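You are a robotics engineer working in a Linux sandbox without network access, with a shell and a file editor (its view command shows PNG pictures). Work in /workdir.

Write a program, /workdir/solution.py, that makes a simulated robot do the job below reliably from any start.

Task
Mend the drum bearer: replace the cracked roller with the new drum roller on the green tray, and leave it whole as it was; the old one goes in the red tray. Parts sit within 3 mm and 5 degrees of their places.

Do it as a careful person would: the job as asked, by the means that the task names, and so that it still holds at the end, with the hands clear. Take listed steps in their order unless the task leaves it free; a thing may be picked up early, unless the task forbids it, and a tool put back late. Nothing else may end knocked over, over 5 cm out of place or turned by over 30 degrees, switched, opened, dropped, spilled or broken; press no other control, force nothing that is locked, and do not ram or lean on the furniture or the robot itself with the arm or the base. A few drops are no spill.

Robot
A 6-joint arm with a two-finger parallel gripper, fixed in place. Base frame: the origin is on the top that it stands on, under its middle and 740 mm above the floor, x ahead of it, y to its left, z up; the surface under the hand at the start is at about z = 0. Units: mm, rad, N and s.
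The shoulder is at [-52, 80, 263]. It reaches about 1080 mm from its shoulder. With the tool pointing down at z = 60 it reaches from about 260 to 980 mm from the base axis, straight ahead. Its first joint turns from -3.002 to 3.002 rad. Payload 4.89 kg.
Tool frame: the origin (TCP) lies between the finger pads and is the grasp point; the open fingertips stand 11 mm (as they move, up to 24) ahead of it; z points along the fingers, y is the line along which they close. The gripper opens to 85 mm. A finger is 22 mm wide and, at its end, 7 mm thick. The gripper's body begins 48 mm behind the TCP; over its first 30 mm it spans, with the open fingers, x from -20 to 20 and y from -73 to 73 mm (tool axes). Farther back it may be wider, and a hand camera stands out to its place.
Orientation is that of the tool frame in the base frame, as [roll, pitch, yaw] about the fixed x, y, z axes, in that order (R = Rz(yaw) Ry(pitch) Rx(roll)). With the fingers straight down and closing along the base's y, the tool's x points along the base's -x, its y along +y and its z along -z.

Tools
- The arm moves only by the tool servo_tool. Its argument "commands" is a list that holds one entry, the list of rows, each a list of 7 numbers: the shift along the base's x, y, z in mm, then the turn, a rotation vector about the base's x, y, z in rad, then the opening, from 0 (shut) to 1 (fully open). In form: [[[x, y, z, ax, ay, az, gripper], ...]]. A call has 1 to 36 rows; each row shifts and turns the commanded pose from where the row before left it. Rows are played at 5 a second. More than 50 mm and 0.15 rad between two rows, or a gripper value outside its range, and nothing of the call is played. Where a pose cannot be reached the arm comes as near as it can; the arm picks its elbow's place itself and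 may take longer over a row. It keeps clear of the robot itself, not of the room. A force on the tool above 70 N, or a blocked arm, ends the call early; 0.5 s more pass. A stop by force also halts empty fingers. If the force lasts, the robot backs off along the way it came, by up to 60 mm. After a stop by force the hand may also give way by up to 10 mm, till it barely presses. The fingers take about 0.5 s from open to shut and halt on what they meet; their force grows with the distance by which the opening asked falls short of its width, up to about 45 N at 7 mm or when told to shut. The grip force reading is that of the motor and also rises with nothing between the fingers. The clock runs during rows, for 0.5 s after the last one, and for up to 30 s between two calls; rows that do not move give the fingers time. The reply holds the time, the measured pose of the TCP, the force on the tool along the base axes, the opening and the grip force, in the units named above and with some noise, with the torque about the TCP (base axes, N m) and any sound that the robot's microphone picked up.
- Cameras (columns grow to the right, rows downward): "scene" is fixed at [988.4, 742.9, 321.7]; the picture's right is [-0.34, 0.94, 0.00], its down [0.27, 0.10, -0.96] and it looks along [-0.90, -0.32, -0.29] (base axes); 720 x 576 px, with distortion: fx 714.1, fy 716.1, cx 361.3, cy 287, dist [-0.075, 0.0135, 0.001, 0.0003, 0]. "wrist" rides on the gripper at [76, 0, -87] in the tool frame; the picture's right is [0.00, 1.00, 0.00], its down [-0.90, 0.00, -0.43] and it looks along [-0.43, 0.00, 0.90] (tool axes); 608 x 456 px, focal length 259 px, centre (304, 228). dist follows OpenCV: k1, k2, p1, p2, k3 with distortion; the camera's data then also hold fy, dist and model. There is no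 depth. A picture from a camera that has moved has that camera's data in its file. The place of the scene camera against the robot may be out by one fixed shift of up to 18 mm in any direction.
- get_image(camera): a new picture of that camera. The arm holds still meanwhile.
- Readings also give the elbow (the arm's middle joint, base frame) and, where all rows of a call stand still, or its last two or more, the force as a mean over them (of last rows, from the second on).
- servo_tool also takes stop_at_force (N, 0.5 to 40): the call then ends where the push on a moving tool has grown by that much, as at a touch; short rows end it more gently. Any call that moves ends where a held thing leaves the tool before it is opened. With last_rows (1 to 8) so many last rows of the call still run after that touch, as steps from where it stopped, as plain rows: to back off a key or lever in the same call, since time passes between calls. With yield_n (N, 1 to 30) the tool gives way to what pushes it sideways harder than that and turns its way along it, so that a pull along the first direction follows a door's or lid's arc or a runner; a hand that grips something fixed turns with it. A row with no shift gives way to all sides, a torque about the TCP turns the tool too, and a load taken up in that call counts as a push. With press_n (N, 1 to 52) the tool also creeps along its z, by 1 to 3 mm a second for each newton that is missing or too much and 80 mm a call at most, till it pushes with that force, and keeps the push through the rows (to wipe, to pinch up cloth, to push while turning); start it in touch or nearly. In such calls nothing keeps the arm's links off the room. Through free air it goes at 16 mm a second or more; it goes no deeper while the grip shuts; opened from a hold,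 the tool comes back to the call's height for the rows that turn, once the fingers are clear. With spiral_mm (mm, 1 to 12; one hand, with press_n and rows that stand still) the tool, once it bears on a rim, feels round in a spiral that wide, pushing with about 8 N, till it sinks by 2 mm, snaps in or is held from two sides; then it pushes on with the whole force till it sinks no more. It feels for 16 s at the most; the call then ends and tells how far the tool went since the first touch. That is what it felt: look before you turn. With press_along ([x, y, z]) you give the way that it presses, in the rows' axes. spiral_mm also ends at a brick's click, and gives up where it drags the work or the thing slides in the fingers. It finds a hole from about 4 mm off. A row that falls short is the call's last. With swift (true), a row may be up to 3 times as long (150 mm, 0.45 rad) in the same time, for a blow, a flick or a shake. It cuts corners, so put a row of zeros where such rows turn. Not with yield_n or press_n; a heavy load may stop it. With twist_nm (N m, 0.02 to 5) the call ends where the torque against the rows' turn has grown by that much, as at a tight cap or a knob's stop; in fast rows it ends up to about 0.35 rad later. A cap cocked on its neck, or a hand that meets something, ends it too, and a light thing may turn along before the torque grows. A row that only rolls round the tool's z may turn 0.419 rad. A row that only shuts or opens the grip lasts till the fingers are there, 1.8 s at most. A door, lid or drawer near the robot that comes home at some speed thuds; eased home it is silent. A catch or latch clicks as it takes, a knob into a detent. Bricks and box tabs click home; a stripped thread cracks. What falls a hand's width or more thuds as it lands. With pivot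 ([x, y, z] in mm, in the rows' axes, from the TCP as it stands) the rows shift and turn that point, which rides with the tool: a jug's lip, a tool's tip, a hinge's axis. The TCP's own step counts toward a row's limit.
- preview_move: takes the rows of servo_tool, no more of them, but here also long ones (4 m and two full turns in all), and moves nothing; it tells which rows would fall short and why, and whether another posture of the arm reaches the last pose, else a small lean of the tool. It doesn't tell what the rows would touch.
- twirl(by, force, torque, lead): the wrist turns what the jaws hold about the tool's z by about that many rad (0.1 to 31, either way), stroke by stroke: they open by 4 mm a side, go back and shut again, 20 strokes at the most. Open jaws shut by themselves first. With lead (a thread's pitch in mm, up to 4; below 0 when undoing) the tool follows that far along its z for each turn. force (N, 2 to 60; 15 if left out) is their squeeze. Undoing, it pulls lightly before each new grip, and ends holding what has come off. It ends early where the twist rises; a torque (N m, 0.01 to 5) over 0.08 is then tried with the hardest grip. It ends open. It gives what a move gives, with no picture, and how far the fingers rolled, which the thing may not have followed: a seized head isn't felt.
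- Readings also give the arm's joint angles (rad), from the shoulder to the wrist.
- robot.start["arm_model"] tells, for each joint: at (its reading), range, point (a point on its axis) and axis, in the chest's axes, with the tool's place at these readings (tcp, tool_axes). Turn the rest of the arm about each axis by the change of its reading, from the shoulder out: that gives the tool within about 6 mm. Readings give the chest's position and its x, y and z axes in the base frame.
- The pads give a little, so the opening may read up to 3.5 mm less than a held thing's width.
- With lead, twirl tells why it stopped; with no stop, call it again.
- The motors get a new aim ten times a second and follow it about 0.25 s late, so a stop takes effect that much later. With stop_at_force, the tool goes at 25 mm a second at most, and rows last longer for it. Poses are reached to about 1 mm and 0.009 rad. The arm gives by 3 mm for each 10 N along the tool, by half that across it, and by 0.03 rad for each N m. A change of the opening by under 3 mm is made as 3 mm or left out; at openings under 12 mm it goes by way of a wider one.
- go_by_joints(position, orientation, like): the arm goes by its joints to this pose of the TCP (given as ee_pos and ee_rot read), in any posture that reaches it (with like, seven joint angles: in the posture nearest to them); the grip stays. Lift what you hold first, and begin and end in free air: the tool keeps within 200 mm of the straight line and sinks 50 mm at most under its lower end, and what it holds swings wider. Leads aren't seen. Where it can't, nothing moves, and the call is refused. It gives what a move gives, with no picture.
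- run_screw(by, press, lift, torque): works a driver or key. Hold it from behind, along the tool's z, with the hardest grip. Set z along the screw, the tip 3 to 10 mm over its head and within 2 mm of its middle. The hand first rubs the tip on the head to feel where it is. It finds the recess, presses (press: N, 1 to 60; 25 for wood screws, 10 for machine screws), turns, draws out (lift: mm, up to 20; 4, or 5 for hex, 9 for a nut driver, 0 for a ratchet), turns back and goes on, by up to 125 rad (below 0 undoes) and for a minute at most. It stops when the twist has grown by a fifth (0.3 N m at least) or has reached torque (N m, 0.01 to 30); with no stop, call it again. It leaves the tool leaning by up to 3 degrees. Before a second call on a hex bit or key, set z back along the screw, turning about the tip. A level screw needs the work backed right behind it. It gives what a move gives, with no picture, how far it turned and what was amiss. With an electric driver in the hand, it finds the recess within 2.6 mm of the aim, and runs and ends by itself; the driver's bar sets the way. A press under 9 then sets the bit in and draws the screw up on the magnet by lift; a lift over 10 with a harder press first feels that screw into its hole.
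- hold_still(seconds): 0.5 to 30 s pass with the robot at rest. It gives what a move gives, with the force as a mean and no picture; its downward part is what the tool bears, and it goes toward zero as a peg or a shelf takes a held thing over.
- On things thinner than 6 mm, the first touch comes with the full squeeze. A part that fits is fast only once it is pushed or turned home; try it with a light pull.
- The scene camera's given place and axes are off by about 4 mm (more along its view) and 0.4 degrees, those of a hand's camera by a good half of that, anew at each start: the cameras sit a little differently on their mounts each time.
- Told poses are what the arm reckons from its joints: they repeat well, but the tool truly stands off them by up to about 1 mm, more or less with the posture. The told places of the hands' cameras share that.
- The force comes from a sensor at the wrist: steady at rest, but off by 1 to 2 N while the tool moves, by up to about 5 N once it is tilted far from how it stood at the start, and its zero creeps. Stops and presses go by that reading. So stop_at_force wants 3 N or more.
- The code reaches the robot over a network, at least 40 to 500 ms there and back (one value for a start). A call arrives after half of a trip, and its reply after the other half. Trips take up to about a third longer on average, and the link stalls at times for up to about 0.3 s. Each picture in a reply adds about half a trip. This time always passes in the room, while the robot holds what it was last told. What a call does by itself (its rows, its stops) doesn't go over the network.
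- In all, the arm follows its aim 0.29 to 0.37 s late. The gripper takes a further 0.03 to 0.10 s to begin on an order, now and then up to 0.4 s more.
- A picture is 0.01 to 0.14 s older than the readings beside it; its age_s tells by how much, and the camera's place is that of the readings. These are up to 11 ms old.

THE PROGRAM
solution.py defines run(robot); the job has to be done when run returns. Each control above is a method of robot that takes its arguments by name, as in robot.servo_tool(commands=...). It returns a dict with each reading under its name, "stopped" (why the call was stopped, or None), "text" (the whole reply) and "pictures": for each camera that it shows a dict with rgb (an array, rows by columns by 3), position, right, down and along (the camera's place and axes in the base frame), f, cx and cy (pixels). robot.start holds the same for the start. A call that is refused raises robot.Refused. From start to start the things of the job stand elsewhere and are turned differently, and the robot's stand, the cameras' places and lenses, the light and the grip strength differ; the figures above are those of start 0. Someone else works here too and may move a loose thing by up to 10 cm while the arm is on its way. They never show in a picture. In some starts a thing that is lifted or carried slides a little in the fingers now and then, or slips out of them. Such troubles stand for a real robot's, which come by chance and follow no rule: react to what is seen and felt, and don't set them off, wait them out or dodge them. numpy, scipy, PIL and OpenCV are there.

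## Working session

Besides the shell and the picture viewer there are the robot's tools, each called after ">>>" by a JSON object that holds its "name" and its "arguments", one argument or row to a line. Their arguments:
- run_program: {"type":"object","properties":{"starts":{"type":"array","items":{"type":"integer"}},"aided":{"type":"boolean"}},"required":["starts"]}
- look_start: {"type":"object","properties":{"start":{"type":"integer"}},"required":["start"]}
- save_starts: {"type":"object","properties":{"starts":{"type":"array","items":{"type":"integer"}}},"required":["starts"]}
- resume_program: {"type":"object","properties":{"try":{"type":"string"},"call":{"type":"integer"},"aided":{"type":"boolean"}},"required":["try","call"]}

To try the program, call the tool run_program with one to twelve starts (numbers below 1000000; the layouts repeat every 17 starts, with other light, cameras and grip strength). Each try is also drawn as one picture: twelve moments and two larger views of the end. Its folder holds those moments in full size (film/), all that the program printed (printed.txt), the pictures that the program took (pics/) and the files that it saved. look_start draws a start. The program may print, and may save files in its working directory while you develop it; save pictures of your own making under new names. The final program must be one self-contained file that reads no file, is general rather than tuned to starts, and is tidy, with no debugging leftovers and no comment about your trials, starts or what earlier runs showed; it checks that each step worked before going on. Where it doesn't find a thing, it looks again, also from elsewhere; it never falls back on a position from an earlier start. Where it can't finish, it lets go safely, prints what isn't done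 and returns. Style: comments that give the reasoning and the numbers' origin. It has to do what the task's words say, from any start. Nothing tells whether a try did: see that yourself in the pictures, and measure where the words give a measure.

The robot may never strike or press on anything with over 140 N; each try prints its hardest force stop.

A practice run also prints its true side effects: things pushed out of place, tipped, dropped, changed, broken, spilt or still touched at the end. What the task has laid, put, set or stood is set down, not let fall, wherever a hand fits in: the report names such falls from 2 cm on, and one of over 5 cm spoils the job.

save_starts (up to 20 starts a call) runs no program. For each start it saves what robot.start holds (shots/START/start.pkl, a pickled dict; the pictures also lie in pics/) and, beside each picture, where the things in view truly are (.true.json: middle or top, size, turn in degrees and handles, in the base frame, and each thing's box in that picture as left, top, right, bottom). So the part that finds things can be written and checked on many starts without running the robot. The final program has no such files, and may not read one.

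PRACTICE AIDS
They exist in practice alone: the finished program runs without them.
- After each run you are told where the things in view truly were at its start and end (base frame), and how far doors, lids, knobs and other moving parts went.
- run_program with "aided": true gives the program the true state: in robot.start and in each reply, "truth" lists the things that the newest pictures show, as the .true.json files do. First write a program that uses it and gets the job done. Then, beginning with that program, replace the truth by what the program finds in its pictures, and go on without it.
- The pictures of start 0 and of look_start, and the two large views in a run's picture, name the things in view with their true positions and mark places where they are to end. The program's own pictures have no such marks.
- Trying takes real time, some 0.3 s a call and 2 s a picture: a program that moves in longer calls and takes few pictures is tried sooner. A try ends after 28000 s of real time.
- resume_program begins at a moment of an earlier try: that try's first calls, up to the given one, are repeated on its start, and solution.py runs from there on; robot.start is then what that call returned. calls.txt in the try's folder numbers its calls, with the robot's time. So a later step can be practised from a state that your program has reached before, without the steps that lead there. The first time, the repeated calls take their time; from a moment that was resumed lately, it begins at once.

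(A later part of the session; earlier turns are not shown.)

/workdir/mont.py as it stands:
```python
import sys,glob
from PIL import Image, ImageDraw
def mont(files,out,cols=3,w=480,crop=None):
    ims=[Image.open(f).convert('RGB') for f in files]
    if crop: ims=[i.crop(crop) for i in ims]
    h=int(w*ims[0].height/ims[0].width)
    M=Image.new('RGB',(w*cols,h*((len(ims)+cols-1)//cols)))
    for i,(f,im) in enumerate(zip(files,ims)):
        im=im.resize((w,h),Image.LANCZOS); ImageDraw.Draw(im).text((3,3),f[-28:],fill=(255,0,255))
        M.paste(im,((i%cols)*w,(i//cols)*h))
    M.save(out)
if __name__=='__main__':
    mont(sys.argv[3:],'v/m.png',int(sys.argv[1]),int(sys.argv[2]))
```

```bash
cd /workdir; cat > solution.py <<'EOF'
import numpy as np, os, json, cv2
from scipy.spatial.transform import Rotation as Rot
LOG=open('log.txt','w')
def wrap(a): return (a+np.pi)%(2*np.pi)-np.pi
def inward(p): return np.arctan2(p[1],p[0]-60)+np.pi
def att(yaw,lean): return Rot.from_euler('ZYX',[yaw,-lean,np.pi])
def tip(w): return np.interp(w,[0,20,28,58,85],[23.8,24.1,23.7,19.4,11])
class Stop(Exception): pass
class A:
    def __init__(s, robot):
        s.r=robot; s.last=robot.start; s.g=1.0
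        s.c=s.p; s.yaw=np.pi; s.lean=0; s.truth=robot.start['truth']; s.n=0; s.mem={}
    @property
    def p(s): return np.array(s.last['ee_pos'],float)
    def call(s,rows,tag='',**kw):
        rows=np.array(rows,float)
        s.last=l=s.r.servo_tool(commands=[rows.tolist()],**kw); s.n+=1
        d=rows[:,:3].sum(0)
        if l['stopped'] and np.linalg.norm(d)>0:
            u=d/np.linalg.norm(d); s.c=s.c+u*np.dot(s.p-s.c,u)
        else: s.c=s.c+d
        extra=[x for x in l['text'].split('\n') if x.split(':')[0] not in KN]
        extra=[e[:230] if 'as was asked' not in e else e[:18] for e in extra]
        print(s.n,tag,l['time_s'],l['ee_pos'],'e',np.round(s.p-s.c,1).tolist(),'F',l.get('mean force',l['wrist_force']),'w',l['grip_width'],l['gripper_force'],extra,file=LOG,flush=True)
        if extra and not(len(extra)==1 and (extra[0].startswith('stopped in row') and len(extra[0])<19 or tag in('pull','push'))): print(s.n,tag,l['ee_pos'],l['grip_width'],extra)
        return l
    def rows(s,p,yaw,lean,step):
        d=p-s.c
        n=int(max(1,np.ceil(np.linalg.norm(d)/step),np.ceil(np.hypot(yaw-s.yaw,lean-s.lean)/0.14)))
        Rs=[att(s.yaw+(yaw-s.yaw)*k/n,s.lean+(lean-s.lean)*k/n) for k in range(n+1)]
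        return [[*(d/n),*(b*a.inv()).as_rotvec(),s.g] for a,b in zip(Rs,Rs[1:])]+[[0]*6+[s.g]]
    def go(s,p,turn=None,g=None,lean=None,step=40,tag='go',**kw):
        if g is not None: s.g=g/85
        p=np.array(p,float)
        yaw=s.yaw if turn is None else inward(p)+turn
        lean=s.lean if lean is None else np.radians(lean)
        rows=s.rows(p,yaw,lean,step); s.yaw,s.lean=yaw,lean
        while rows:
            l=s.call(rows[:36],tag,**kw); rows=rows[36:]
            if l['stopped']: break
        if (np.linalg.norm(s.p-p)>4 or l['stopped']) and not kw:
            s.look(); s.look('scene'); s.call([[0]*6+[s.g]]*8); s.look(); raise Stop(tag)
    def grip(s,w,tag='grip'):
        s.g=w/85
        return s.call([[0]*6+[s.g]]*2,tag)
    def look(s,cam='wrist'):
        r=s.r.get_image(camera=cam); s.n+=1
        s.truth=r['truth']['things'] if isinstance(r['truth'],dict) else r['truth']
        json.dump(dict(truth=s.truth,pos=s.last['ee_pos'],rot=s.last['ee_rot'],w=s.last['grip_width'],cam={k:np.asarray(v).tolist() for k,v in r['pictures'][cam].items() if k!='rgb'}),open('t_%03d.json'%s.n,'w'))
        cv2.imwrite('t_%03d.png'%s.n,r['pictures'][cam]['rgb'][:,:,::-1])
    def find(s,name,near=None):
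        T=s.truth['things'] if isinstance(s.truth,dict) else s.truth
        c=[np.array(t['centre']) for t in T if t['name']==name]
        if near is not None:
            c=[x for x in c if abs(x[2]-near[2])<12]
            c.sort(key=lambda x:np.linalg.norm(x[:2]-near[:2]))
        if not c:
            if near is not None: return near
            raise Stop('no '+name)
        if near is not None and np.linalg.norm(c[0]-near)>4: print(s.n,'MOVED',name,near,c[0])
        return c[0]
    def held(s,name,tag):
        s.look()
        c=[t for t in s.truth if t['name']==name]; c.sort(key=lambda t:np.linalg.norm(t['centre']-s.p))
        if c:
            o=Rot.from_euler('xyz',s.last['ee_rot']).inv().apply(c[0]['centre']-s.p)
            print('   held',name,tag,np.round(o,1),c[0]['tilt'],file=LOG)
            if tag=='first': s.mem=o
            elif np.linalg.norm(o-s.mem)>1.5 or c[0]['tilt']>2: print(s.n,'SLID',name,tag,np.round(o-s.mem,1),'tilt',c[0]['tilt'],'w',s.last['grip_width'])
    def tcp(s,xy,low,w):
        z=att(s.yaw,s.lean).apply([0,0,1])
        return np.array([xy[0],xy[1],low+11*np.sin(s.lean)+5*np.cos(s.lean)])-z*(tip(w)-5)
    def down(s,p,tag):
        s.go(p+[0,0,12],tag=tag)
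        for h in (7,3,0):
            e=s.p-s.c
            s.go([p[0]-e[0],p[1]-e[1],p[2]+h],tag=tag)
KN=['time_s', 'ee_pos', 'ee_rot', 'wrist_force', 'mean force', 'wrist_torque', 'grip_width', 'gripper_force', 'joint angles', 'elbow', "joints allow a turn about the tool's z of", 'chest position', 'chest axes', 'truth', 'pictures']

def run(robot):
    try: job(robot)
    except Stop as e: print('STOP',e)
def job(robot):
    a=A(robot)
    c=a.find('cracked roller'); b=a.find('drum bearer'); red=a.find('red tray') if any(t['name']=='red tray' for t in (a.truth['things'] if isinstance(a.truth,dict) else a.truth)) else None
    a.go([*a.c[:2],320])
    a.go([*c[:2],320],0,lean=15); a.look()
    a.go([*c[:2],220],1.3,lean=0); a.look()
    a.go([*c[:2],220],-1.3); a.look()
    red=a.find('red tray',red)
    c=a.find('cracked roller',c)
    a.go([*c[:2],130],-1.3,g=50); a.look()
    a.go([*c[:2],130],1.3); a.look()
    a.go([*c[:2],130],0); a.look()
    c=a.find('cracked roller',c); b=a.find('drum bearer',b); o=2*b-c
    u=(red-b)[:2]; u/=np.linalg.norm(u); v=np.array([u[1],-u[0]])
    ax=(c-b)[:2]/55; n=np.array([ax[1],-ax[0]]); n*=np.sign(n@v)
    spots=[c[:2]+100*n+15*ax, c[:2]+100*n-45*ax]
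    a.down(a.tcp(c,57,20),'cap'); a.grip(0); a.held('axle cap','first')
    f=[]
    for i in range(16):
        l=a.call([[0,0,1,0,0,0,0]]+[[0]*7]*2,'pull'); f.append(l['mean force'][2])
        if i>1 and f[-1]>-3: break
    print('pull',np.round(f,1).tolist(),a.p[2],l['gripper_force'])
    def park(q,z,w,name):
        a.go([*a.c[:2],z],step=15); a.held(name,'up'); a.go([*q,z]); a.go([*q,40]); a.held(name,'down')
        a.go([*q,15],step=2,tag='set',stop_at_force=4); a.grip(w); a.go([*q,120]); a.look()
    park(spots[0],100,45,'axle cap')
    a.go([*c[:2],120],g=50); a.look(); c=a.find('cracked roller',c)
    a.down(a.tcp(c,47,28),'collar'); a.grip(0); a.held('thrust collar','first')
    park(spots[1],100,50,'thrust collar')
    a.go([*c[:2],120],g=85); a.look(); c=a.find('cracked roller',c)
    a.down(a.tcp(c,27,58),'old'); a.grip(0); a.held('cracked roller','first')
    a.go([*c[:2],100],step=10); a.held('cracked roller','up')
    a.go([*red[:2],100],0); a.held('cracked roller','over'); red=a.find('red tray',red); a.go([*red[:2],38]); a.go([*red[:2],15],step=2,tag='set',stop_at_force=4); a.grip(85)
    a.go([*red[:2],150]); a.look()
    a.go([*b[:2],200],1.3,lean=15); a.look()
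    T=a.truth
    a.look('scene')
    T=T+a.truth
    new=[np.array(t['centre']) for t in T if t['name']=='drum roller' and t['centre'][2]<25][-1]
    a.go(a.c,0,lean=25)
    a.go([*new[:2],130],0); a.look(); new=a.find('drum roller',new)
    a.go([*new[:2],80],0); a.look(); new=a.find('drum roller',new)
    a.down(a.tcp(new,7,58),'new'); a.grip(0); a.held('drum roller','first')
    def fit(low,w0,depth,w,tag,name,force=6):
        nonlocal b,c
        z0=a.tcp(c,low,w0)[2]
        a.go([*a.c[:2],z0+15],step=20); a.held(name,'up')
        a.go([*c[:2],z0+15],0); a.held(name,'over')
        bb=a.find('drum bearer',b); yw=np.radians([t['yaw'] for t in a.truth if t['name']=='drum bearer'][0])
        if np.linalg.norm(bb-b)>1.5: b=bb; c=b+[55*np.cos(yw),55*np.sin(yw),2]
        a.down(a.tcp(c,low,w0),tag); a.held(name,'above')
        a.go([*a.c[:2],z0-depth],step=2,tag='on',stop_at_force=force)
        a.call([[0]*6+[a.g]]*3,'still')
        print(tag,'sank',round(z0-a.p[2],1),a.last['mean force'])
        if tag=='fitcap':
            f=[]
            for i in range(10):
                l=a.call([[0,0,-1,0,0,0,0]]+[[0]*7]*2,'push'); f.append('%.1f/%.0f%s'%(l['ee_pos'][2],l['mean force'][2],l.get('heard','')))
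            print('push',*f)
            a.go([*a.c[:2],a.p[2]])
        a.grip(w); a.go([*a.c[:2],130]); a.look()
    fit(70,58,50,85,'fitnew','drum roller')
    a.go([*spots[1],110],0,g=50,lean=0); a.look(); p=a.find('thrust collar',np.r_[spots[1],5]); a.down(a.tcp(p,2,28),'collar'); a.grip(0); a.held('thrust collar','first')
    fit(69,28,28,50,'fitcollar','thrust collar')
    a.go([*spots[0],110],0,g=45); a.look(); p=a.find('axle cap',np.r_[spots[0],7]); a.down(a.tcp(p,2,20),'cap'); a.grip(0); a.held('axle cap','first')
    fit(69,20,18,45,'fitcap','axle cap')
    a.go([*a.c[:2],200]); a.look()
EOF
cp solution.py aided2.py
```

```text
(no output)
```

>>> {"name": "run_program", "arguments": {
  "starts": [0,1,3,6,14],
  "aided": true
}}

```text
start 0: the program ran to its end; ended at 178 s after 152 calls; force stops 0; side effects: none; picture: runs/006_start0/film.png
truly, at the start (base frame, mm): drum bearer middle [97.0, 428.0, 32.0], turned 41.0 degrees; drum roller middle [56.0, 392.0, 34.0], turned 41.0 degrees; thrust collar middle [56.0, 392.0, 50.0], turned 41.0 degrees; drum roller middle [-86.0, 268.0, 15.0], turned 53.0 degrees; thrust collar middle [139.0, 464.0, 50.0], turned 41.0 degrees; axle cap middle [56.0, 392.0, 62.0], turned 41.0 degrees; axle cap middle [139.0, 464.0, 62.0], turned 41.0 degrees; cracked roller middle [139.0, 464.0, 34.0], turned 41.0 degrees; bearer scrap top [291.0, 692.0, 4.0], turned 30.0 degrees; red tray middle [291.0, 692.0, 10.0], turned 30.0 degrees; bearer leaflet middle [-165.0, 583.0, 133.0], turned 41.0 degrees
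truly, at the end (base frame, mm): drum bearer middle [97.0, 428.0, 32.0], turned 41.0 degrees; drum roller middle [56.0, 392.0, 34.0], turned 41.0 degrees; thrust collar middle [56.0, 392.0, 50.0], turned 41.0 degrees; drum roller middle [139.0, 464.0, 34.0], turned 15.0 degrees; thrust collar middle [138.0, 464.0, 50.0], turned 50.0 degrees; axle cap middle [56.0, 392.0, 62.0], turned 41.0 degrees; axle cap middle [139.0, 464.0, 62.0], turned 54.0 degrees; cracked roller middle [291.0, 692.0, 15.0], turned 33.0 degrees; bearer scrap top [291.0, 692.0, 4.0], turned 30.0 degrees; red tray middle [291.0, 692.0, 10.0], turned 30.0 degrees; bearer leaflet middle [-165.0, 583.0, 133.0], turned 41.0 degrees; green tray middle [-126.0, 248.0, 7.0], turned 53.0 degrees
pull [-0.6, -6.3, -9.6, -10.7, -1.2] 86.0 45.3
fitnew sank 12.0 [-0.64, -0.18, -1.37]
fitcollar sank 21.9 [-1.11, 0.44, 0.14]
fitcap sank 10.7 [-1.69, 2.38, 0.57]
push 82.3/2 82.2/6 82.2/8 82.2/11 82.1/13 82.1/16 82.1/19 82.1/21 82.1/24 81.0/25snap

start 1: the program ran to its end; ended at 176 s after 154 calls; force stops 0; side effects: none; picture: runs/006_start1/film.png
truly, at the start (base frame, mm): drum bearer middle [314.0, -360.0, 32.0], turned -85.0 degrees; drum roller middle [310.0, -305.0, 34.0], turned -85.0 degrees; thrust collar middle [310.0, -305.0, 50.0], turned -85.0 degrees; drum roller middle [256.0, -90.0, 15.0], turned -98.0 degrees; thrust collar middle [319.0, -415.0, 50.0], turned -85.0 degrees; axle cap middle [310.0, -305.0, 62.0], turned -85.0 degrees; axle cap middle [319.0, -415.0, 62.0], turned -85.0 degrees; cracked roller middle [319.0, -415.0, 34.0], turned -85.0 degrees; bearer scrap top [250.0, -649.0, 4.0], turned -85.0 degrees; bearer leaflet middle [534.0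, -470.0, 133.0], turned -89.0 degrees; red tray middle [250.0, -649.0, 10.0], turned -85.0 degrees
truly, at the end (base frame, mm): drum bearer middle [314.0, -360.0, 32.0], turned -85.0 degrees; drum roller middle [309.0, -305.0, 34.0], turned -85.0 degrees; thrust collar middle [309.0, -305.0, 50.0], turned -85.0 degrees; drum roller middle [318.0, -415.0, 34.0], turned -135.0 degrees; thrust collar middle [318.0, -415.0, 50.0], turned -86.0 degrees; axle cap middle [309.0, -305.0, 62.0], turned -85.0 degrees; axle cap middle [318.0, -415.0, 62.0], turned -72.0 degrees; cracked roller middle [249.0, -649.0, 15.0], turned -101.0 degrees; bearer scrap top [250.0, -649.0, 4.0], turned -85.0 degrees; bearer leaflet middle [534.0, -470.0, 133.0], turned -89.0 degrees; red tray middle [250.0, -649.0, 10.0], turned -85.0 degrees; green tray middle [281.0, -53.0, 7.0], turned -98.0 degrees
pull [0.5, -2.2, -4.9, -7.6, -9.3, -9.1, 0.3] 88.3 45.0
fitnew sank 12.9 [0.62, -1.16, 1.09]
fitcollar sank 22.0 [0.46, -0.54, 0.85]
fitcap sank 11.0 [0.12, 0.22, 0.62]
push 82.1/3 82.1/5 82.0/8 82.0/11 82.0/13 81.9/16 81.9/19 81.8/21 81.7/24 80.8/24snap

start 3: the program ran to its end; ended at 54 s after 40 calls; force stops 0; side effects: bearer cap is still touched; picture: runs/006_start3/film.png
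truly, at the start (base frame, mm): drum bearer middle [73.0, 440.0, 32.0], turned 23.0 degrees; drum roller middle [23.0, 418.0, 34.0], turned 23.0 degrees; thrust collar middle [23.0, 418.0, 50.0], turned 23.0 degrees; drum roller middle [-116.0, 241.0, 15.0], turned 55.0 degrees; thrust collar middle [124.0, 461.0, 50.0], turned 23.0 degrees; axle cap middle [23.0, 418.0, 62.0], turned 23.0 degrees; axle cap middle [124.0, 461.0, 62.0], turned 23.0 degrees; cracked roller middle [124.0, 461.0, 34.0], turned 23.0 degrees; bearer scrap top [283.0, 656.0, 4.0], turned 47.0 degrees; red tray middle [283.0, 656.0, 10.0], turned 47.0 degrees
truly, at the end (base frame, mm): drum bearer middle [75.0, 441.0, 40.0], turned 23.0 degrees; drum roller middle [25.0, 420.0, 38.0], turned 23.0 degrees; thrust collar middle [24.0, 419.0, 54.0], turned 23.0 degrees; drum roller middle [-116.0, 241.0, 15.0], turned 55.0 degrees; thrust collar middle [125.0, 462.0, 63.0], turned 23.0 degrees; axle cap middle [23.0, 419.0, 66.0], turned 23.0 degrees; axle cap middle [124.0, 461.0, 75.0], turned 17.0 degrees; cracked roller middle [126.0, 462.0, 47.0], turned 23.0 degrees; bearer scrap top [283.0, 656.0, 4.0], turned 47.0 degrees; red tray middle [283.0, 656.0, 10.0], turned 47.0 degrees; bearer leaflet middle [-119.0, 615.0, 133.0], turned 42.0 degrees; green tray middle [-155.0, 219.0, 7.0], turned 55.0 degrees
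18 grip [124.0, 460.7, 81.0] 19.6 ['heard: pop']
pull [-0.1, -2.5, -5.2, -8.0, -10.8, -11.3, -14.2, -15.3, -15.9, -15.7, -15.7, -16.0, -16.7, -16.7, -16.8, -16.7] 92.0 37.8
STOP go

start 6: the program ran to its end; ended at 62 s after 40 calls; force stops 0; side effects: bearer cap is still touched; picture: runs/006_start6/film.png
truly, at the start (base frame, mm): drum bearer middle [400.0, 24.0, 32.0], turned -79.0 degrees; drum roller middle [389.0, 78.0, 34.0], turned -79.0 degrees; thrust collar middle [389.0, 78.0, 50.0], turned -79.0 degrees; drum roller middle [195.0, 169.0, 15.0], turned -36.0 degrees; thrust collar middle [410.0, -30.0, 50.0], turned -79.0 degrees; axle cap middle [389.0, 78.0, 62.0], turned -79.0 degrees; axle cap middle [410.0, -30.0, 62.0], turned -79.0 degrees; cracked roller middle [410.0, -30.0, 34.0], turned -79.0 degrees; bearer scrap top [626.0, -216.0, 4.0], turned -55.0 degrees; red tray middle [626.0, -216.0, 10.0], turned -55.0 degrees; bearer leaflet middle [596.0, 172.0, 133.0], turned -43.0 degrees
truly, at the end (base frame, mm): drum bearer middle [400.0, 23.0, 39.0], turned -79.0 degrees; drum roller middle [389.0, 77.0, 37.0], turned -79.0 degrees; thrust collar middle [389.0, 78.0, 53.0], turned -79.0 degrees; drum roller middle [195.0, 169.0, 15.0], turned -36.0 degrees; thrust collar middle [410.0, -30.0, 62.0], turned -79.0 degrees; axle cap middle [389.0, 79.0, 66.0], turned -79.0 degrees; axle cap middle [410.0, -29.0, 74.0], turned -80.0 degrees; cracked roller middle [410.0, -31.0, 46.0], turned -79.0 degrees; bearer scrap top [626.0, -216.0, 4.0], turned -55.0 degrees; bearer leaflet middle [596.0, 172.0, 133.0], turned -43.0 degrees; red tray middle [626.0, -216.0, 10.0], turned -55.0 degrees; green tray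 middle [174.0, 209.0, 7.0], turned -36.0 degrees
18 grip [409.3, -29.6, 81.6] 19.6 ['heard: pop']
pull [-0.1, -0.4, -4.4, -7.8, -10.8, -11.6, -14.2, -15.4, -15.1, -15.8, -15.7, -15.8, -15.9, -15.8, -16.5, -16.3] 91.7 40.9
STOP go

start 14: the program ran to its end; ended at 148 s after 106 calls; force stops 0; side effects: none; picture: runs/006_start14/film.png
truly, at the start (base frame, mm): drum bearer middle [324.0, -271.0, 32.0], turned -103.0 degrees; drum roller middle [337.0, -217.0, 34.0], turned -103.0 degrees; thrust collar middle [337.0, -217.0, 50.0], turned -103.0 degrees; drum roller middle [268.0, -10.0, 15.0], turned -94.0 degrees; thrust collar middle [311.0, -324.0, 50.0], turned -103.0 degrees; axle cap middle [337.0, -217.0, 62.0], turned -103.0 degrees; axle cap middle [311.0, -324.0, 62.0], turned -103.0 degrees; cracked roller middle [311.0, -324.0, 34.0], turned -103.0 degrees; bearer scrap top [258.0, -576.0, 4.0], turned -112.0 degrees; red tray middle [258.0, -576.0, 10.0], turned -112.0 degrees
truly, at the end (base frame, mm): drum bearer middle [324.0, -271.0, 32.0], turned -103.0 degrees; drum roller middle [336.0, -217.0, 34.0], turned -103.0 degrees; thrust collar middle [336.0, -217.0, 50.0], turned -103.0 degrees; drum roller middle [311.0, -324.0, 34.0], turned -143.0 degrees; thrust collar middle [220.0, -255.0, 5.0], turned -100.0 degrees; axle cap middle [336.0, -217.0, 62.0], turned -103.0 degrees; axle cap middle [211.0, -315.0, 7.0], turned -104.0 degrees; cracked roller middle [258.0, -577.0, 15.0], turned -126.0 degrees; bearer scrap top [258.0, -576.0, 4.0], turned -112.0 degrees; bearer leaflet middle [538.0, -313.0, 133.0], turned -90.0 degrees; green tray middle [291.0, 28.0, 7.0], turned -94.0 degrees; red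 tray middle [258.0, -576.0, 10.0], turned -112.0 degrees
pull [-0.5, -6.3, -0.3] 84.1 38.7
73 MOVED drum roller [268. -10.  15.] [304.  32.  15.]
fitnew sank 44.4 [0.42, -1.16, 0.81]
102 go [225.6, -256.0, 108.0] 0.0 ['stopped in row 6: the held thing left the tool; the commanded pose is now the measured one']
STOP go
```

```bash
cd /workdir; sed -n '/^16 cap/,/^38 /p' runs/006_start3/log.txt | cut -c1-130; echo; sed -n '/^16 cap/,/^24 /p' runs/006_start0/log.txt | cut -c1-130; echo; grep -A7 -B2 '^9[0-9] fitnew\|^8[0-9] fitnew' runs/006_start0/log.txt | cut -c1-130 | tail -14; tail -12 runs/006_start14/log.txt | cut -c1-130; python3 mont.py 3 480 runs/006_start3/t_019.png  runs/006_start3/t_037.png runs/006_start3/t_038.png $(ls runs/006_start14/t_*.png | tail -n 4 | head -3)
```

```text
16 cap 25.4 [123.9, 460.8, 83.8] e [-0.5, 0.4, -0.3] F [0.2, -0.2, 0.0] w 50.0 0.2 []
17 cap 26.6 [123.9, 460.7, 80.9] e [-0.6, 0.1, -0.2] F [0.3, 0.4, 0.0] w 50.0 0.1 []
18 grip 28.1 [124.0, 460.7, 81.0] e [-0.5, 0.1, -0.1] F [0.43, -0.47, 0.13] w 19.6 37.9 ['heard: pop']
   held axle cap first [-0.3  0.  19. ] 0
20 pull 29.6 [124.4, 460.5, 81.1] e [-0.1, -0.1, -1.0] F [2.21, -1.23, -0.11] w 19.6 37.7 ['heard: snap']
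21 pull 30.9 [124.4, 460.6, 81.1] e [-0.1, 0.0, -2.0] F [2.23, -2.86, -2.48] w 19.6 37.5 []
22 pull 32.3 [124.4, 460.6, 81.1] e [-0.1, 0.0, -3.0] F [2.47, -2.28, -5.25] w 19.6 38.0 []
23 pull 33.6 [124.4, 460.6, 81.1] e [-0.1, 0.0, -4.0] F [2.79, -1.54, -7.97] w 19.6 37.6 []
24 pull 34.9 [123.8, 461.1, 81.8] e [-0.7, 0.5, -4.3] F [1.11, -1.75, -10.75] w 19.6 38.4 []
25 pull 36.3 [123.7, 461.1, 82.6] e [-0.8, 0.5, -4.5] F [-0.37, -0.5, -11.26] w 19.6 37.9 []
26 pull 37.6 [123.5, 460.3, 83.3] e [-1.0, -0.3, -4.8] F [-1.04, -0.8, -14.2] w 19.6 38.4 []
27 pull 39.0 [123.6, 460.8, 84.2] e [-0.9, 0.2, -4.9] F [-1.92, -1.64, -15.32] w 19.6 37.7 []
28 pull 40.3 [123.8, 460.4, 85.4] e [-0.7, -0.2, -4.7] F [-2.5, -1.84, -15.9] w 19.6 37.8 []
29 pull 41.6 [123.0, 460.9, 86.2] e [-1.5, 0.3, -4.9] F [-2.62, -1.08, -15.73] w 19.6 38.0 []
30 pull 43.0 [123.3, 460.5, 86.4] e [-1.2, -0.1, -5.7] F [-3.19, -1.0, -15.66] w 19.6 37.8 []
31 pull 44.3 [123.7, 460.9, 88.2] e [-0.8, 0.3, -4.9] F [-1.93, -1.33, -16.01] w 19.6 37.8 []
32 pull 45.6 [123.4, 460.6, 89.2] e [-1.1, 0.0, -4.9] F [-1.61, -1.25, -16.74] w 19.6 37.6 []
33 pull 47.0 [123.5, 460.4, 90.0] e [-1.0, -0.2, -5.1] F [-2.83, -1.48, -16.66] w 19.6 37.4 []
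34 pull 48.3 [123.6, 460.6, 90.9] e [-0.9, 0.0, -5.2] F [-2.95, -1.3, -16.75] w 19.6 38.0 []
35 pull 49.7 [123.3, 460.3, 92.0] e [-1.2, -0.3, -5.1] F [-1.52, -1.41, -16.67] w 19.6 37.8 []
36 go 50.8 [123.6, 460.8, 94.4] e [-0.9, 0.2, -5.6] F [-2.9, -2.0, -18.0] w 19.6 38.0 []
39  53.4 [123.6, 460.9, 94.5] e [-0.9, 0.3, -5.5] F [-2.9, -1.75, -17.51] w 19.6 37.5 []

16 cap 25.3 [139.1, 463.7, 83.9] e [0.1, -0.8, -0.2] F [-1.3, -0.4, 0.4] w 50.1 0.0 []
17 cap 26.4 [138.7, 464.7, 81.0] e [-0.2, -0.1, -0.1] F [-0.5, 0.0, 0.2] w 50.1 0.1 []
18 grip 27.7 [138.8, 464.7, 81.1] e [-0.1, -0.1, 0.0] F [-0.19, -0.01, 0.66] w 20.0 45.0 []
   held axle cap first [ 0.7 -0.3 19.1] 0
20 pull 30.1 [138.9, 464.7, 81.2] e [0.0, -0.1, -0.9] F [-0.29, 0.56, -0.61] w 19.6 44.8 []
21 pull 31.4 [138.9, 464.7, 81.2] e [0.0, -0.1, -1.9] F [-0.27, 0.88, -6.34] w 19.6 45.0 []
22 pull 32.7 [138.9, 464.6, 81.3] e [0.0, -0.2, -2.8] F [-0.26, 0.92, -9.61] w 19.6 44.3 []
23 pull 34.0 [138.7, 464.3, 81.7] e [-0.2, -0.5, -3.4] F [-0.82, -0.43, -10.71] w 19.6 44.9 []
24 pull 36.2 [138.7, 464.5, 86.0] e [-0.2, -0.3, -0.1] F [-0.81, -0.86, -1.2] w 19.6 45.3 ['heard: pop']

84 go 104.9 [139.3, 463.4, 107.6] e [0.3, -0.6, 0.4] F [-1.0, 0.6, -1.0] w 58.0 44.7 []
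   held drum roller over [-0.7  0.2 16.9] 0
86 fitnew 106.2 [139.6, 469.5, 104.9] e [-0.4, -0.5, 0.7] F [-0.6, -0.4, -0.9] w 58.0 44.3 []
87 fitnew 107.3 [140.7, 469.8, 99.7] e [0.3, -0.7, 0.5] F [-0.8, -0.4, -0.9] w 58.0 44.7 []
88 fitnew 108.4 [139.5, 470.4, 95.6] e [-0.3, -0.3, 0.4] F [-0.6, -0.7, -1.2] w 58.0 44.3 []
89 fitnew 109.5 [139.5, 470.4, 92.9] e [-0.8, 0.1, 0.7] F [-1.2, -0.5, -0.5] w 58.0 44.5 []
   held drum roller above [-0.4  0.4 16.3] 0
91 on 112.0 [139.7, 470.2, 80.2] e [-0.6, -0.1, 0.0] F [-0.6, 0.1, -1.6] w 58.0 44.6 ['stopped in row 9: ']
92 still 113.3 [139.7, 470.2, 80.2] e [-0.6, -0.1, 0.0] F [-0.64, -0.18, -1.37] w 58.0 44.8 []
93 grip 114.6 [139.7, 470.2, 80.2] e [-0.6, -0.1, 0.0] F [-0.61, -0.15, -0.78] w 84.8 0.1 []
94 go 115.9 [139.6, 469.6, 130.4] e [-0.7, -0.7, 0.4] F [-0.8, 0.5, -1.0] w 84.8 0.1 []
96 go 117.9 [169.4, 357.8, 110.6] e [-0.7, -0.4, 0.6] F [-0.7, 0.6, 0.2] w 50.1 0.1 []
98 collar 119.4 [170.9, 356.3, 38.0] e [-0.1, -0.7, 0.3] F [-0.6, -0.4, -0.2] w 50.1 0.2 []
90 still 129.0 [314.9, -329.5, 47.8] e [0.1, 0.7, 0.0] F [0.42, -1.16, 0.81] w 58.0 38.5 []
91 grip 130.4 [314.8, -329.6, 47.8] e [-0.0, 0.6, 0.0] F [0.19, -0.76, 0.6] w 84.8 0.1 []
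92 go 132.1 [314.5, -329.3, 129.8] e [-0.3, 0.9, -0.2] F [0.1, -0.3, 0.3] w 84.8 0.1 []
94 go 134.4 [225.7, -255.6, 109.5] e [0.4, 1.4, -0.5] F [0.0, -0.2, 0.5] w 50.0 0.0 []
96 collar 136.2 [226.5, -255.5, 37.6] e [0.5, 1.5, -0.1] F [0.2, 0.0, 0.8] w 50.0 0.0 []
97 collar 137.5 [225.2, -257.5, 32.3] e [-0.3, 1.0, -0.4] F [-0.3, 0.2, 0.6] w 50.0 0.0 []
98 collar 138.8 [226.6, -257.2, 29.0] e [0.3, 0.8, 0.3] F [-0.1, -0.1, 0.0] w 50.0 0.0 []
99 collar 140.0 [225.6, -256.4, 26.2] e [-0.1, 1.4, 0.5] F [0.0, 0.2, 0.7] w 50.0 0.0 []
100 grip 142.1 [225.6, -256.3, 26.3] e [-0.1, 1.5, 0.6] F [0.09, 0.17, 0.74] w 27.6 38.2 []
   held thrust collar first [-0.9 -0.  21.3] 0
102 go 144.2 [225.6, -256.0, 108.0] e [-0.1, 1.8, 0.0] F [-0.2, 0.3, 0.2] w 0.0 30.5 ['stopped in row 6: the held thing left the t
105  147.5 [225.6, -256.0, 108.0] e [-0.1, 1.8, 0.0] F [-0.22, 0.11, -0.02] w 0.0 29.8 []
```

View /workdir/v/m.png

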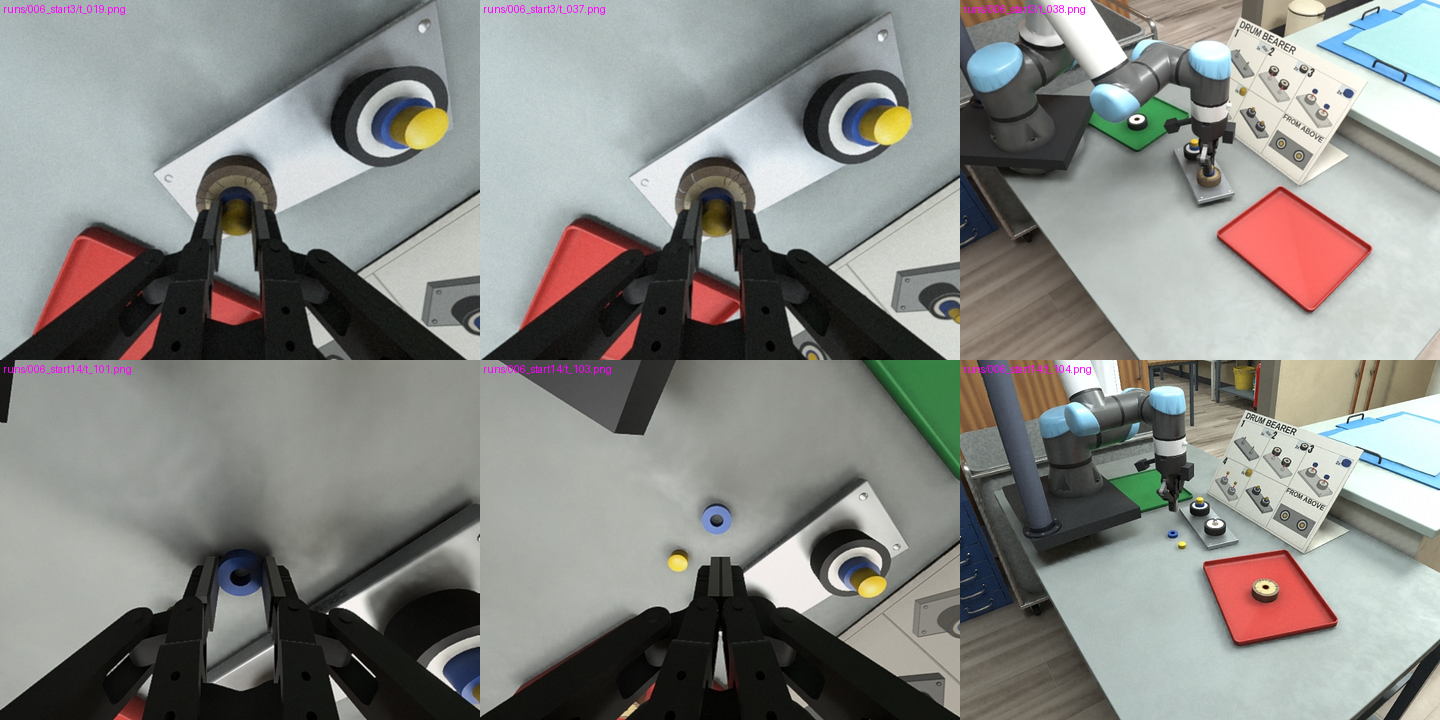

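```bash
cd /workdir; sed -n 15,20p runs/006_start3/calls.txt; cat > solution.py <<'EOF'
import numpy as np
def run(robot):
    def c(rows,tag,**kw):
        l=robot.servo_tool(commands=[rows],**kw)
        print(tag,l['time_s'],l['ee_pos'],l.get('mean force',l['wrist_force']),l['wrist_torque'],l['grip_width'],l['gripper_force'],l.get('heard',''),l['stopped'] or '')
        return l
    for w in (26,22,18,12,0):
        c([[0]*6+[w/85]]*3,'grip%d'%w)
    for i in range(9):
        l=c([[0,0,1,0,0,0,0]]+[[0]*7]*2,'pull')
        if l.get('heard')=='pop': break
EOF
```

```text
15 24.3 s servo_tool
16 25.4 s servo_tool
17 26.6 s servo_tool
18 28.1 s servo_tool
19 28.2 s get_image
20 29.6 s servo_tool
```

>>> {"name": "resume_program", "arguments": {
  "try": "006_start3",
  "call": 17
}}

```text
start 3: the program ran to its end; ended at 40 s after 9 calls; force stops 0; side effects: bearer cap is still touched; picture: runs/007_start3/film.png
truly, at the start (base frame, mm): drum bearer middle [73.0, 440.0, 32.0], turned 23.0 degrees; drum roller middle [23.0, 418.0, 34.0], turned 23.0 degrees; thrust collar middle [23.0, 418.0, 50.0], turned 23.0 degrees; drum roller middle [-116.0, 241.0, 15.0], turned 55.0 degrees; thrust collar middle [124.0, 461.0, 50.0], turned 23.0 degrees; axle cap middle [23.0, 418.0, 62.0], turned 23.0 degrees; axle cap middle [124.0, 461.0, 62.0], turned 23.0 degrees; cracked roller middle [124.0, 461.0, 34.0], turned 23.0 degrees; bearer scrap top [283.0, 656.0, 4.0], turned 47.0 degrees; red tray middle [283.0, 656.0, 10.0], turned 47.0 degrees
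truly, at the end (base frame, mm): drum bearer middle [73.0, 440.0, 32.0], turned 23.0 degrees; drum roller middle [23.0, 418.0, 34.0], turned 23.0 degrees; thrust collar middle [23.0, 418.0, 50.0], turned 23.0 degrees; drum roller middle [-116.0, 241.0, 15.0], turned 55.0 degrees; thrust collar middle [124.0, 461.0, 50.0], turned 23.0 degrees; axle cap middle [23.0, 418.0, 62.0], turned 23.0 degrees; axle cap middle [124.0, 461.0, 67.0], turned 22.0 degrees; cracked roller middle [124.0, 461.0, 34.0], turned 23.0 degrees; bearer scrap top [283.0, 656.0, 4.0], turned 47.0 degrees; red tray middle [283.0, 656.0, 10.0], turned 47.0 degrees; bearer leaflet middle [-119.0, 615.0, 133.0], turned 42.0 degrees; green tray middle [-155.0, 219.0, 7.0], turned 55.0 degrees
grip26 28.1 [123.6, 460.6, 80.7] [0.54, 0.31, -0.07] [-0.03, 0.09, 0.0] 26.0 0.0  
grip22 29.6 [123.6, 460.5, 80.6] [0.55, 0.35, -0.08] [-0.03, 0.07, 0.0] 22.0 0.0  
grip18 31.4 [124.1, 460.5, 80.7] [1.09, 0.22, -0.28] [-0.09, 0.07, 0.03] 19.6 16.9  
grip12 32.9 [124.1, 460.5, 80.7] [0.57, 0.32, -0.34] [0.0, 0.03, 0.02] 19.6 38.2  
grip0 34.3 [124.1, 460.5, 80.7] [0.48, 0.36, -0.39] [-0.07, 0.04, 0.03] 19.6 37.8  
pull 35.6 [124.1, 460.5, 80.7] [1.29, -2.03, -0.52] [-0.06, 0.06, 0.04] 19.6 37.9  
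pull 36.9 [124.1, 460.5, 80.7] [1.06, 0.57, -4.49] [-0.04, 0.06, 0.03] 19.6 38.1  
pull 38.3 [124.1, 460.5, 80.7] [1.49, -1.91, -7.12] [-0.08, 0.05, 0.03] 19.6 37.9  
pull 39.6 [124.2, 461.1, 85.2] [0.49, -0.34, -0.25] [0.05, 0.08, -0.02] 19.6 37.4 pop
```

```bash
cd /workdir; cat > solution.py <<'EOF'
import numpy as np
def run(robot):
    def c(rows,tag,**kw):
        l=robot.servo_tool(commands=[rows],**kw)
        print(tag,l['ee_pos'],l.get('mean force',l['wrist_force']),l['grip_width'],l['gripper_force'],l.get('heard',''),l['stopped'] or '')
        return l
    c([[0,0,-1,0,0,0,0]]*8+[[0]*7]*2,'back')
    for w in (30,22,18,12):
        c([[0]*6+[w/85]]*3,'grip%d'%w)
    for i in range(8):
        l=c([[0,0,1,0,0,0,12/85]]+[[0]*6+[12/85]]*2,'pull')
        if l.get('heard')=='pop': break
EOF
```

```text
(no output)
```

>>> {"name": "resume_program", "arguments": {
  "try": "006_start3",
  "call": 27
}}

```text
start 3: the program ran to its end; ended at 60 s after 13 calls; force stops 0; side effects: bearer cap is still touched; picture: runs/008_start3/film.png
truly, at the start (base frame, mm): drum bearer middle [73.0, 440.0, 32.0], turned 23.0 degrees; drum roller middle [23.0, 418.0, 34.0], turned 23.0 degrees; thrust collar middle [23.0, 418.0, 50.0], turned 23.0 degrees; drum roller middle [-116.0, 241.0, 15.0], turned 55.0 degrees; thrust collar middle [124.0, 461.0, 50.0], turned 23.0 degrees; axle cap middle [23.0, 418.0, 62.0], turned 23.0 degrees; axle cap middle [124.0, 461.0, 62.0], turned 23.0 degrees; cracked roller middle [124.0, 461.0, 34.0], turned 23.0 degrees; bearer scrap top [283.0, 656.0, 4.0], turned 47.0 degrees; red tray middle [283.0, 656.0, 10.0], turned 47.0 degrees
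truly, at the end (base frame, mm): drum bearer middle [73.0, 440.0, 34.0], turned 23.0 degrees; drum roller middle [23.0, 418.0, 35.0], turned 23.0 degrees; thrust collar middle [22.0, 418.0, 51.0], turned 23.0 degrees; drum roller middle [-116.0, 241.0, 15.0], turned 55.0 degrees; thrust collar middle [124.0, 461.0, 53.0], turned 23.0 degrees; axle cap middle [22.0, 418.0, 63.0], turned 23.0 degrees; axle cap middle [123.0, 461.0, 65.0], turned 17.0 degrees; cracked roller middle [124.0, 461.0, 37.0], turned 23.0 degrees; bearer scrap top [283.0, 656.0, 4.0], turned 47.0 degrees; red tray middle [283.0, 656.0, 10.0], turned 47.0 degrees; bearer leaflet middle [-119.0, 615.0, 133.0], turned 42.0 degrees; green tray middle [-155.0, 219.0, 7.0], turned 55.0 degrees
back [124.6, 461.0, 81.3] [2.33, -2.86, -2.61] 19.6 37.3  
grip30 [124.6, 461.0, 81.3] [-0.3, -0.43, -0.65] 30.4 0.1  
grip22 [124.6, 461.0, 81.3] [-0.29, -0.24, -0.61] 22.4 0.1  
grip18 [124.6, 461.0, 81.3] [-0.17, -0.22, -0.39] 19.6 16.6  
grip12 [124.6, 461.0, 81.3] [-0.2, -0.17, -0.48] 19.6 37.9  
pull [124.6, 461.0, 81.3] [2.8, 0.54, -0.64] 19.6 37.9  
pull [124.5, 461.0, 81.3] [3.41, 1.23, -3.05] 19.6 38.0  
pull [124.5, 461.0, 81.4] [3.7, 2.03, -5.98] 19.6 38.2  
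pull [124.6, 460.7, 81.4] [3.93, 2.23, -8.39] 19.6 37.6  
pull [124.6, 460.6, 81.4] [3.89, 2.01, -8.78] 19.6 37.7  
pull [124.6, 459.9, 81.8] [3.01, 1.03, -10.05] 19.6 38.1  
pull [123.7, 460.8, 83.4] [-0.68, -1.34, -14.89] 19.6 38.1  
pull [123.7, 460.7, 84.1] [-1.31, -0.73, -15.83] 19.6 38.0
```

```bash
cd /workdir; cat > solution.py <<'EOF'
import numpy as np
def run(robot):
    def c(rows,tag,**kw):
        l=robot.servo_tool(commands=[rows],**kw)
        print(tag,l['ee_pos'],l.get('mean force',l['wrist_force']),l['wrist_torque'],l['grip_width'],l.get('heard',''),l['stopped'] or '')
        return l.get('heard','')
    Z=[[0]*7]*2
    for a in (0.1,-0.1,-0.1,0.1):
        if c([[0,0,0,0,0,a,0]]*3+Z,'twist'): return
    for ax in ((1,0),(0,1)):
      for a in (0.02,-0.02,-0.02,0.02):
        if c([[0,0,0,a*ax[0],a*ax[1],0,0]]*3+Z,'rock',pivot=[0,0,-22]): return
    for i in range(12):
        if c([[0,0,2,0,0,0,0]]+Z,'pull'): return
EOF
```

```text
(no output)
```

>>> {"name": "resume_program", "arguments": {
  "try": "006_start3",
  "call": 24
}}

```text
start 3: the program ran to its end; ended at 72 s after 24 calls; force stops 0; side effects: bearer cap is still touched; picture: runs/009_start3/film.png
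truly, at the start (base frame, mm): drum bearer middle [73.0, 440.0, 32.0], turned 23.0 degrees; drum roller middle [23.0, 418.0, 34.0], turned 23.0 degrees; thrust collar middle [23.0, 418.0, 50.0], turned 23.0 degrees; drum roller middle [-116.0, 241.0, 15.0], turned 55.0 degrees; thrust collar middle [124.0, 461.0, 50.0], turned 23.0 degrees; axle cap middle [23.0, 418.0, 62.0], turned 23.0 degrees; axle cap middle [124.0, 461.0, 62.0], turned 23.0 degrees; cracked roller middle [124.0, 461.0, 34.0], turned 23.0 degrees; bearer scrap top [283.0, 656.0, 4.0], turned 47.0 degrees; red tray middle [283.0, 656.0, 10.0], turned 47.0 degrees
truly, at the end (base frame, mm): drum bearer middle [77.0, 442.0, 45.0], turned 23.0 degrees; drum roller middle [26.0, 420.0, 40.0], turned 23.0 degrees; thrust collar middle [25.0, 420.0, 56.0], turned 23.0 degrees; drum roller middle [-116.0, 241.0, 15.0], turned 55.0 degrees; thrust collar middle [125.0, 462.0, 70.0], turned 23.0 degrees; axle cap middle [23.0, 419.0, 68.0], turned 23.0 degrees; axle cap middle [124.0, 461.0, 82.0], turned 16.0 degrees; cracked roller middle [127.0, 463.0, 54.0], turned 23.0 degrees; bearer scrap top [283.0, 656.0, 4.0], turned 47.0 degrees; red tray middle [283.0, 656.0, 10.0], turned 47.0 degrees; bearer leaflet middle [-119.0, 615.0, 133.0], turned 42.0 degrees; green tray middle [-155.0, 219.0, 7.0], turned 55.0 degrees
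twist [123.8, 461.0, 81.6] [0.21, 0.6, -10.78] [-0.04, -0.06, 0.0] 19.6  
twist [123.7, 460.9, 81.6] [0.13, 0.28, -11.26] [0.03, -0.08, 0.04] 19.6  
twist [123.7, 460.8, 81.6] [0.85, 0.32, -10.71] [-0.02, 0.13, 0.03] 19.6  
twist [123.8, 460.8, 81.6] [0.58, 0.79, -10.23] [-0.08, -0.02, 0.02] 19.6  
rock [124.0, 459.9, 82.0] [-0.42, 0.01, -11.54] [-0.17, -0.03, 0.03] 19.6  
rock [124.1, 460.4, 82.4] [0.25, 0.42, -10.5] [0.15, 0.01, 0.02] 19.6  
rock [123.7, 461.8, 82.2] [0.94, 0.32, -10.15] [0.14, 0.09, 0.03] 19.6  
rock [124.0, 460.8, 82.2] [1.51, 0.72, -10.32] [-0.12, 0.02, 0.02] 19.6  
rock [125.3, 460.7, 82.2] [0.88, 0.8, -10.6] [-0.02, -0.23, 0.03] 19.6  
rock [124.3, 461.3, 82.6] [0.76, -0.71, -7.23] [0.04, 0.17, 0.02] 19.6  
rock [123.1, 461.1, 83.3] [1.02, 0.19, -9.37] [0.0, 0.34, 0.03] 19.6  
rock [124.1, 461.2, 83.4] [0.48, 0.47, -6.79] [0.05, -0.04, 0.01] 19.6  
pull [124.2, 461.2, 83.5] [1.24, 1.34, -12.87] [0.02, -0.11, 0.03] 19.6  
pull [124.0, 460.8, 85.0] [-1.24, -0.25, -15.22] [0.04, -0.04, 0.03] 19.6  
pull [123.3, 460.6, 86.4] [-1.99, -0.72, -16.09] [0.01, 0.01, 0.04] 19.6  
pull [123.6, 460.8, 88.8] [-2.44, -1.8, -16.1] [0.13, -0.14, 0.03] 19.6  
pull [123.8, 460.4, 91.0] [-3.08, -1.16, -16.35] [-0.02, -0.13, -0.02] 19.6  
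pull [123.4, 460.2, 92.4] [-2.89, -1.18, -17.58] [-0.03, -0.11, 0.02] 19.6  
pull [123.4, 460.5, 94.1] [-3.14, -2.12, -17.33] [0.11, -0.11, 0.03] 20.0  
pull [123.4, 460.5, 96.6] [-2.18, -1.52, -16.53] [0.1, -0.08, -0.01] 20.0  
pull [123.7, 461.0, 98.7] [-2.67, -1.58, -16.48] [0.02, -0.15, 0.0] 20.0  
pull [123.0, 460.6, 100.3] [-2.4, -1.5, -18.13] [0.09, -0.21, -0.02] 20.0  
pull [123.6, 461.1, 102.4] [-1.43, -1.35, -17.34] [0.06, -0.22, 0.0] 20.0  
pull [123.4, 460.9, 104.5] [-1.78, -1.04, -16.7] [0.01, -0.13, -0.02] 20.0
```

```bash
cd /workdir; cat > solution.py <<'EOF'
import numpy as np
def run(robot):
    def c(rows,tag,**kw):
        l=robot.servo_tool(commands=[rows],**kw)
        print(tag,l['ee_pos'],l.get('mean force',l['wrist_force']),l['wrist_torque'],l['grip_width'],l.get('heard',''),l['stopped'] or '')
        return l
    Z=[[0]*7]*2
    c([[0,0,-1,0,0,0,0]]+Z,'back')
    for w,dy in ((50,0),(50,1.5),(30,-1.5),(70,0)):
        c([[0]*6+[w/85]]*2+[[0,dy,0,0,0,0,w/85]],'open')
        l=c([[0,0,0.5,0,0,0,0]]*2+[[0,0,2,0,0,0,0]]*3+Z,'grab')
        if l['mean force'][2]>-4: return
        c([[0,0,-1,0,0,0,0]]*7+Z,'back')
        c([[0]*6+[w/85]]*2+[[0,-dy,0,0,0,0,w/85]],'open')
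    for w in (30,22,18,12): c([[0]*6+[w/85]]*2,'g')
    c([[0,0,2,0,0,0,0]]*2+Z,'pull')
    for k in range(4):
        if c([[0,0,0,0,0.03,0,0]]*2+Z,'rock',pivot=[0,0,-22]).get('heard'): return
EOF
```

```text
(no output)
```

>>> {"name": "resume_program", "arguments": {
  "try": "006_start3",
  "call": 20
}}

```text
start 3: the program ran to its end; ended at 78 s after 26 calls; force stops 0; side effects: bearer cap is still touched; picture: runs/010_start3/film.png
truly, at the start (base frame, mm): drum bearer middle [73.0, 440.0, 32.0], turned 23.0 degrees; drum roller middle [23.0, 418.0, 34.0], turned 23.0 degrees; thrust collar middle [23.0, 418.0, 50.0], turned 23.0 degrees; drum roller middle [-116.0, 241.0, 15.0], turned 55.0 degrees; thrust collar middle [124.0, 461.0, 50.0], turned 23.0 degrees; axle cap middle [23.0, 418.0, 62.0], turned 23.0 degrees; axle cap middle [124.0, 461.0, 62.0], turned 23.0 degrees; cracked roller middle [124.0, 461.0, 34.0], turned 23.0 degrees; bearer scrap top [283.0, 656.0, 4.0], turned 47.0 degrees; red tray middle [283.0, 656.0, 10.0], turned 47.0 degrees
truly, at the end (base frame, mm): drum bearer middle [73.0, 439.0, 32.0], turned 23.0 degrees; drum roller middle [22.0, 418.0, 34.0], turned 23.0 degrees; thrust collar middle [22.0, 418.0, 50.0], turned 23.0 degrees; drum roller middle [-116.0, 241.0, 15.0], turned 55.0 degrees; thrust collar middle [124.0, 460.0, 50.0], turned 23.0 degrees; axle cap middle [22.0, 418.0, 62.0], turned 23.0 degrees; axle cap middle [124.0, 460.0, 62.0], turned 17.0 degrees; cracked roller middle [124.0, 460.0, 34.0], turned 23.0 degrees; bearer scrap top [283.0, 656.0, 4.0], turned 47.0 degrees; red tray middle [283.0, 656.0, 10.0], turned 47.0 degrees; bearer leaflet middle [-119.0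, 615.0, 133.0], turned 42.0 degrees; green tray middle [-155.0, 219.0, 7.0], turned 55.0 degrees
back [124.1, 460.5, 80.9] [1.64, -4.3, 0.21] [0.1, 0.01, 0.03] 19.6  
open [124.3, 461.5, 81.1] [0.19, -0.96, -0.44] [0.07, 0.0, 0.0] 50.4  
grab [123.7, 460.6, 83.4] [-1.8, -0.59, -15.06] [0.07, -0.02, 0.02] 19.6  
back [124.4, 461.0, 81.0] [3.63, -2.08, -2.64] [0.0, 0.15, 0.03] 19.6  
open [124.5, 461.0, 81.0] [0.54, -0.2, -0.58] [0.01, -0.02, 0.0] 50.4  
open [124.5, 462.1, 81.1] [0.1, -0.4, -0.3] [0.06, 0.01, -0.01] 50.4  
grab [124.1, 461.7, 83.2] [3.84, 1.65, -12.98] [0.15, -0.08, 0.01] 19.6  
back [124.9, 462.0, 81.2] [3.68, -2.9, -0.41] [-0.06, -0.08, 0.04] 19.6  
open [124.2, 460.7, 81.2] [0.5, 0.5, -0.9] [-0.06, 0.07, 0.0] 50.4  
open [124.1, 459.9, 81.3] [0.5, 0.3, -0.9] [-0.02, 0.07, 0.01] 30.4  
grab [124.1, 458.7, 83.4] [1.33, 0.91, -13.4] [0.04, 0.04, 0.0] 19.6  
back [124.6, 460.1, 81.4] [3.08, -2.12, -2.18] [0.0, 0.05, 0.0] 19.6  
open [124.6, 461.1, 81.4] [0.1, 0.2, -0.1] [-0.02, 0.02, 0.0] 30.4  
open [124.5, 461.1, 81.4] [0.26, -0.03, -0.21] [0.01, 0.02, 0.0] 70.4  
grab [124.0, 460.9, 83.3] [2.65, 0.13, -12.63] [0.16, -0.09, 0.02] 19.6  
back [124.4, 461.3, 81.6] [2.79, -1.71, -0.07] [-0.08, 0.09, 0.03] 19.6  
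open [124.0, 461.3, 81.1] [0.59, -0.52, -0.54] [0.08, 0.04, 0.0] 70.8  
g [124.0, 461.2, 81.1] [0.32, -0.52, -0.44] [0.08, 0.05, 0.0] 30.8  
g [124.1, 461.0, 81.1] [0.33, -0.51, -0.42] [0.06, 0.05, 0.0] 21.6  
g [124.6, 461.0, 81.2] [2.86, -0.45, -0.7] [0.02, 0.01, -0.03] 19.6  
g [124.6, 461.0, 81.2] [3.82, -0.07, -0.84] [0.04, -0.03, 0.0] 19.6  
pull [124.6, 460.8, 81.3] [5.03, 2.03, -11.46] [0.16, -0.02, 0.01] 19.6  
rock [125.6, 460.7, 81.3] [1.93, -0.94, -11.84] [0.04, -0.31, 0.05] 19.6  
rock [126.5, 461.0, 81.8] [0.61, -2.65, -12.48] [-0.08, -0.42, 0.03] 20.0  
rock [127.3, 461.1, 81.8] [-0.66, -0.12, -9.43] [-0.13, -0.37, 0.01] 20.4  
rock [128.7, 461.1, 81.9] [-1.66, -0.18, -9.55] [-0.05, -0.3, 0.02] 20.4
```

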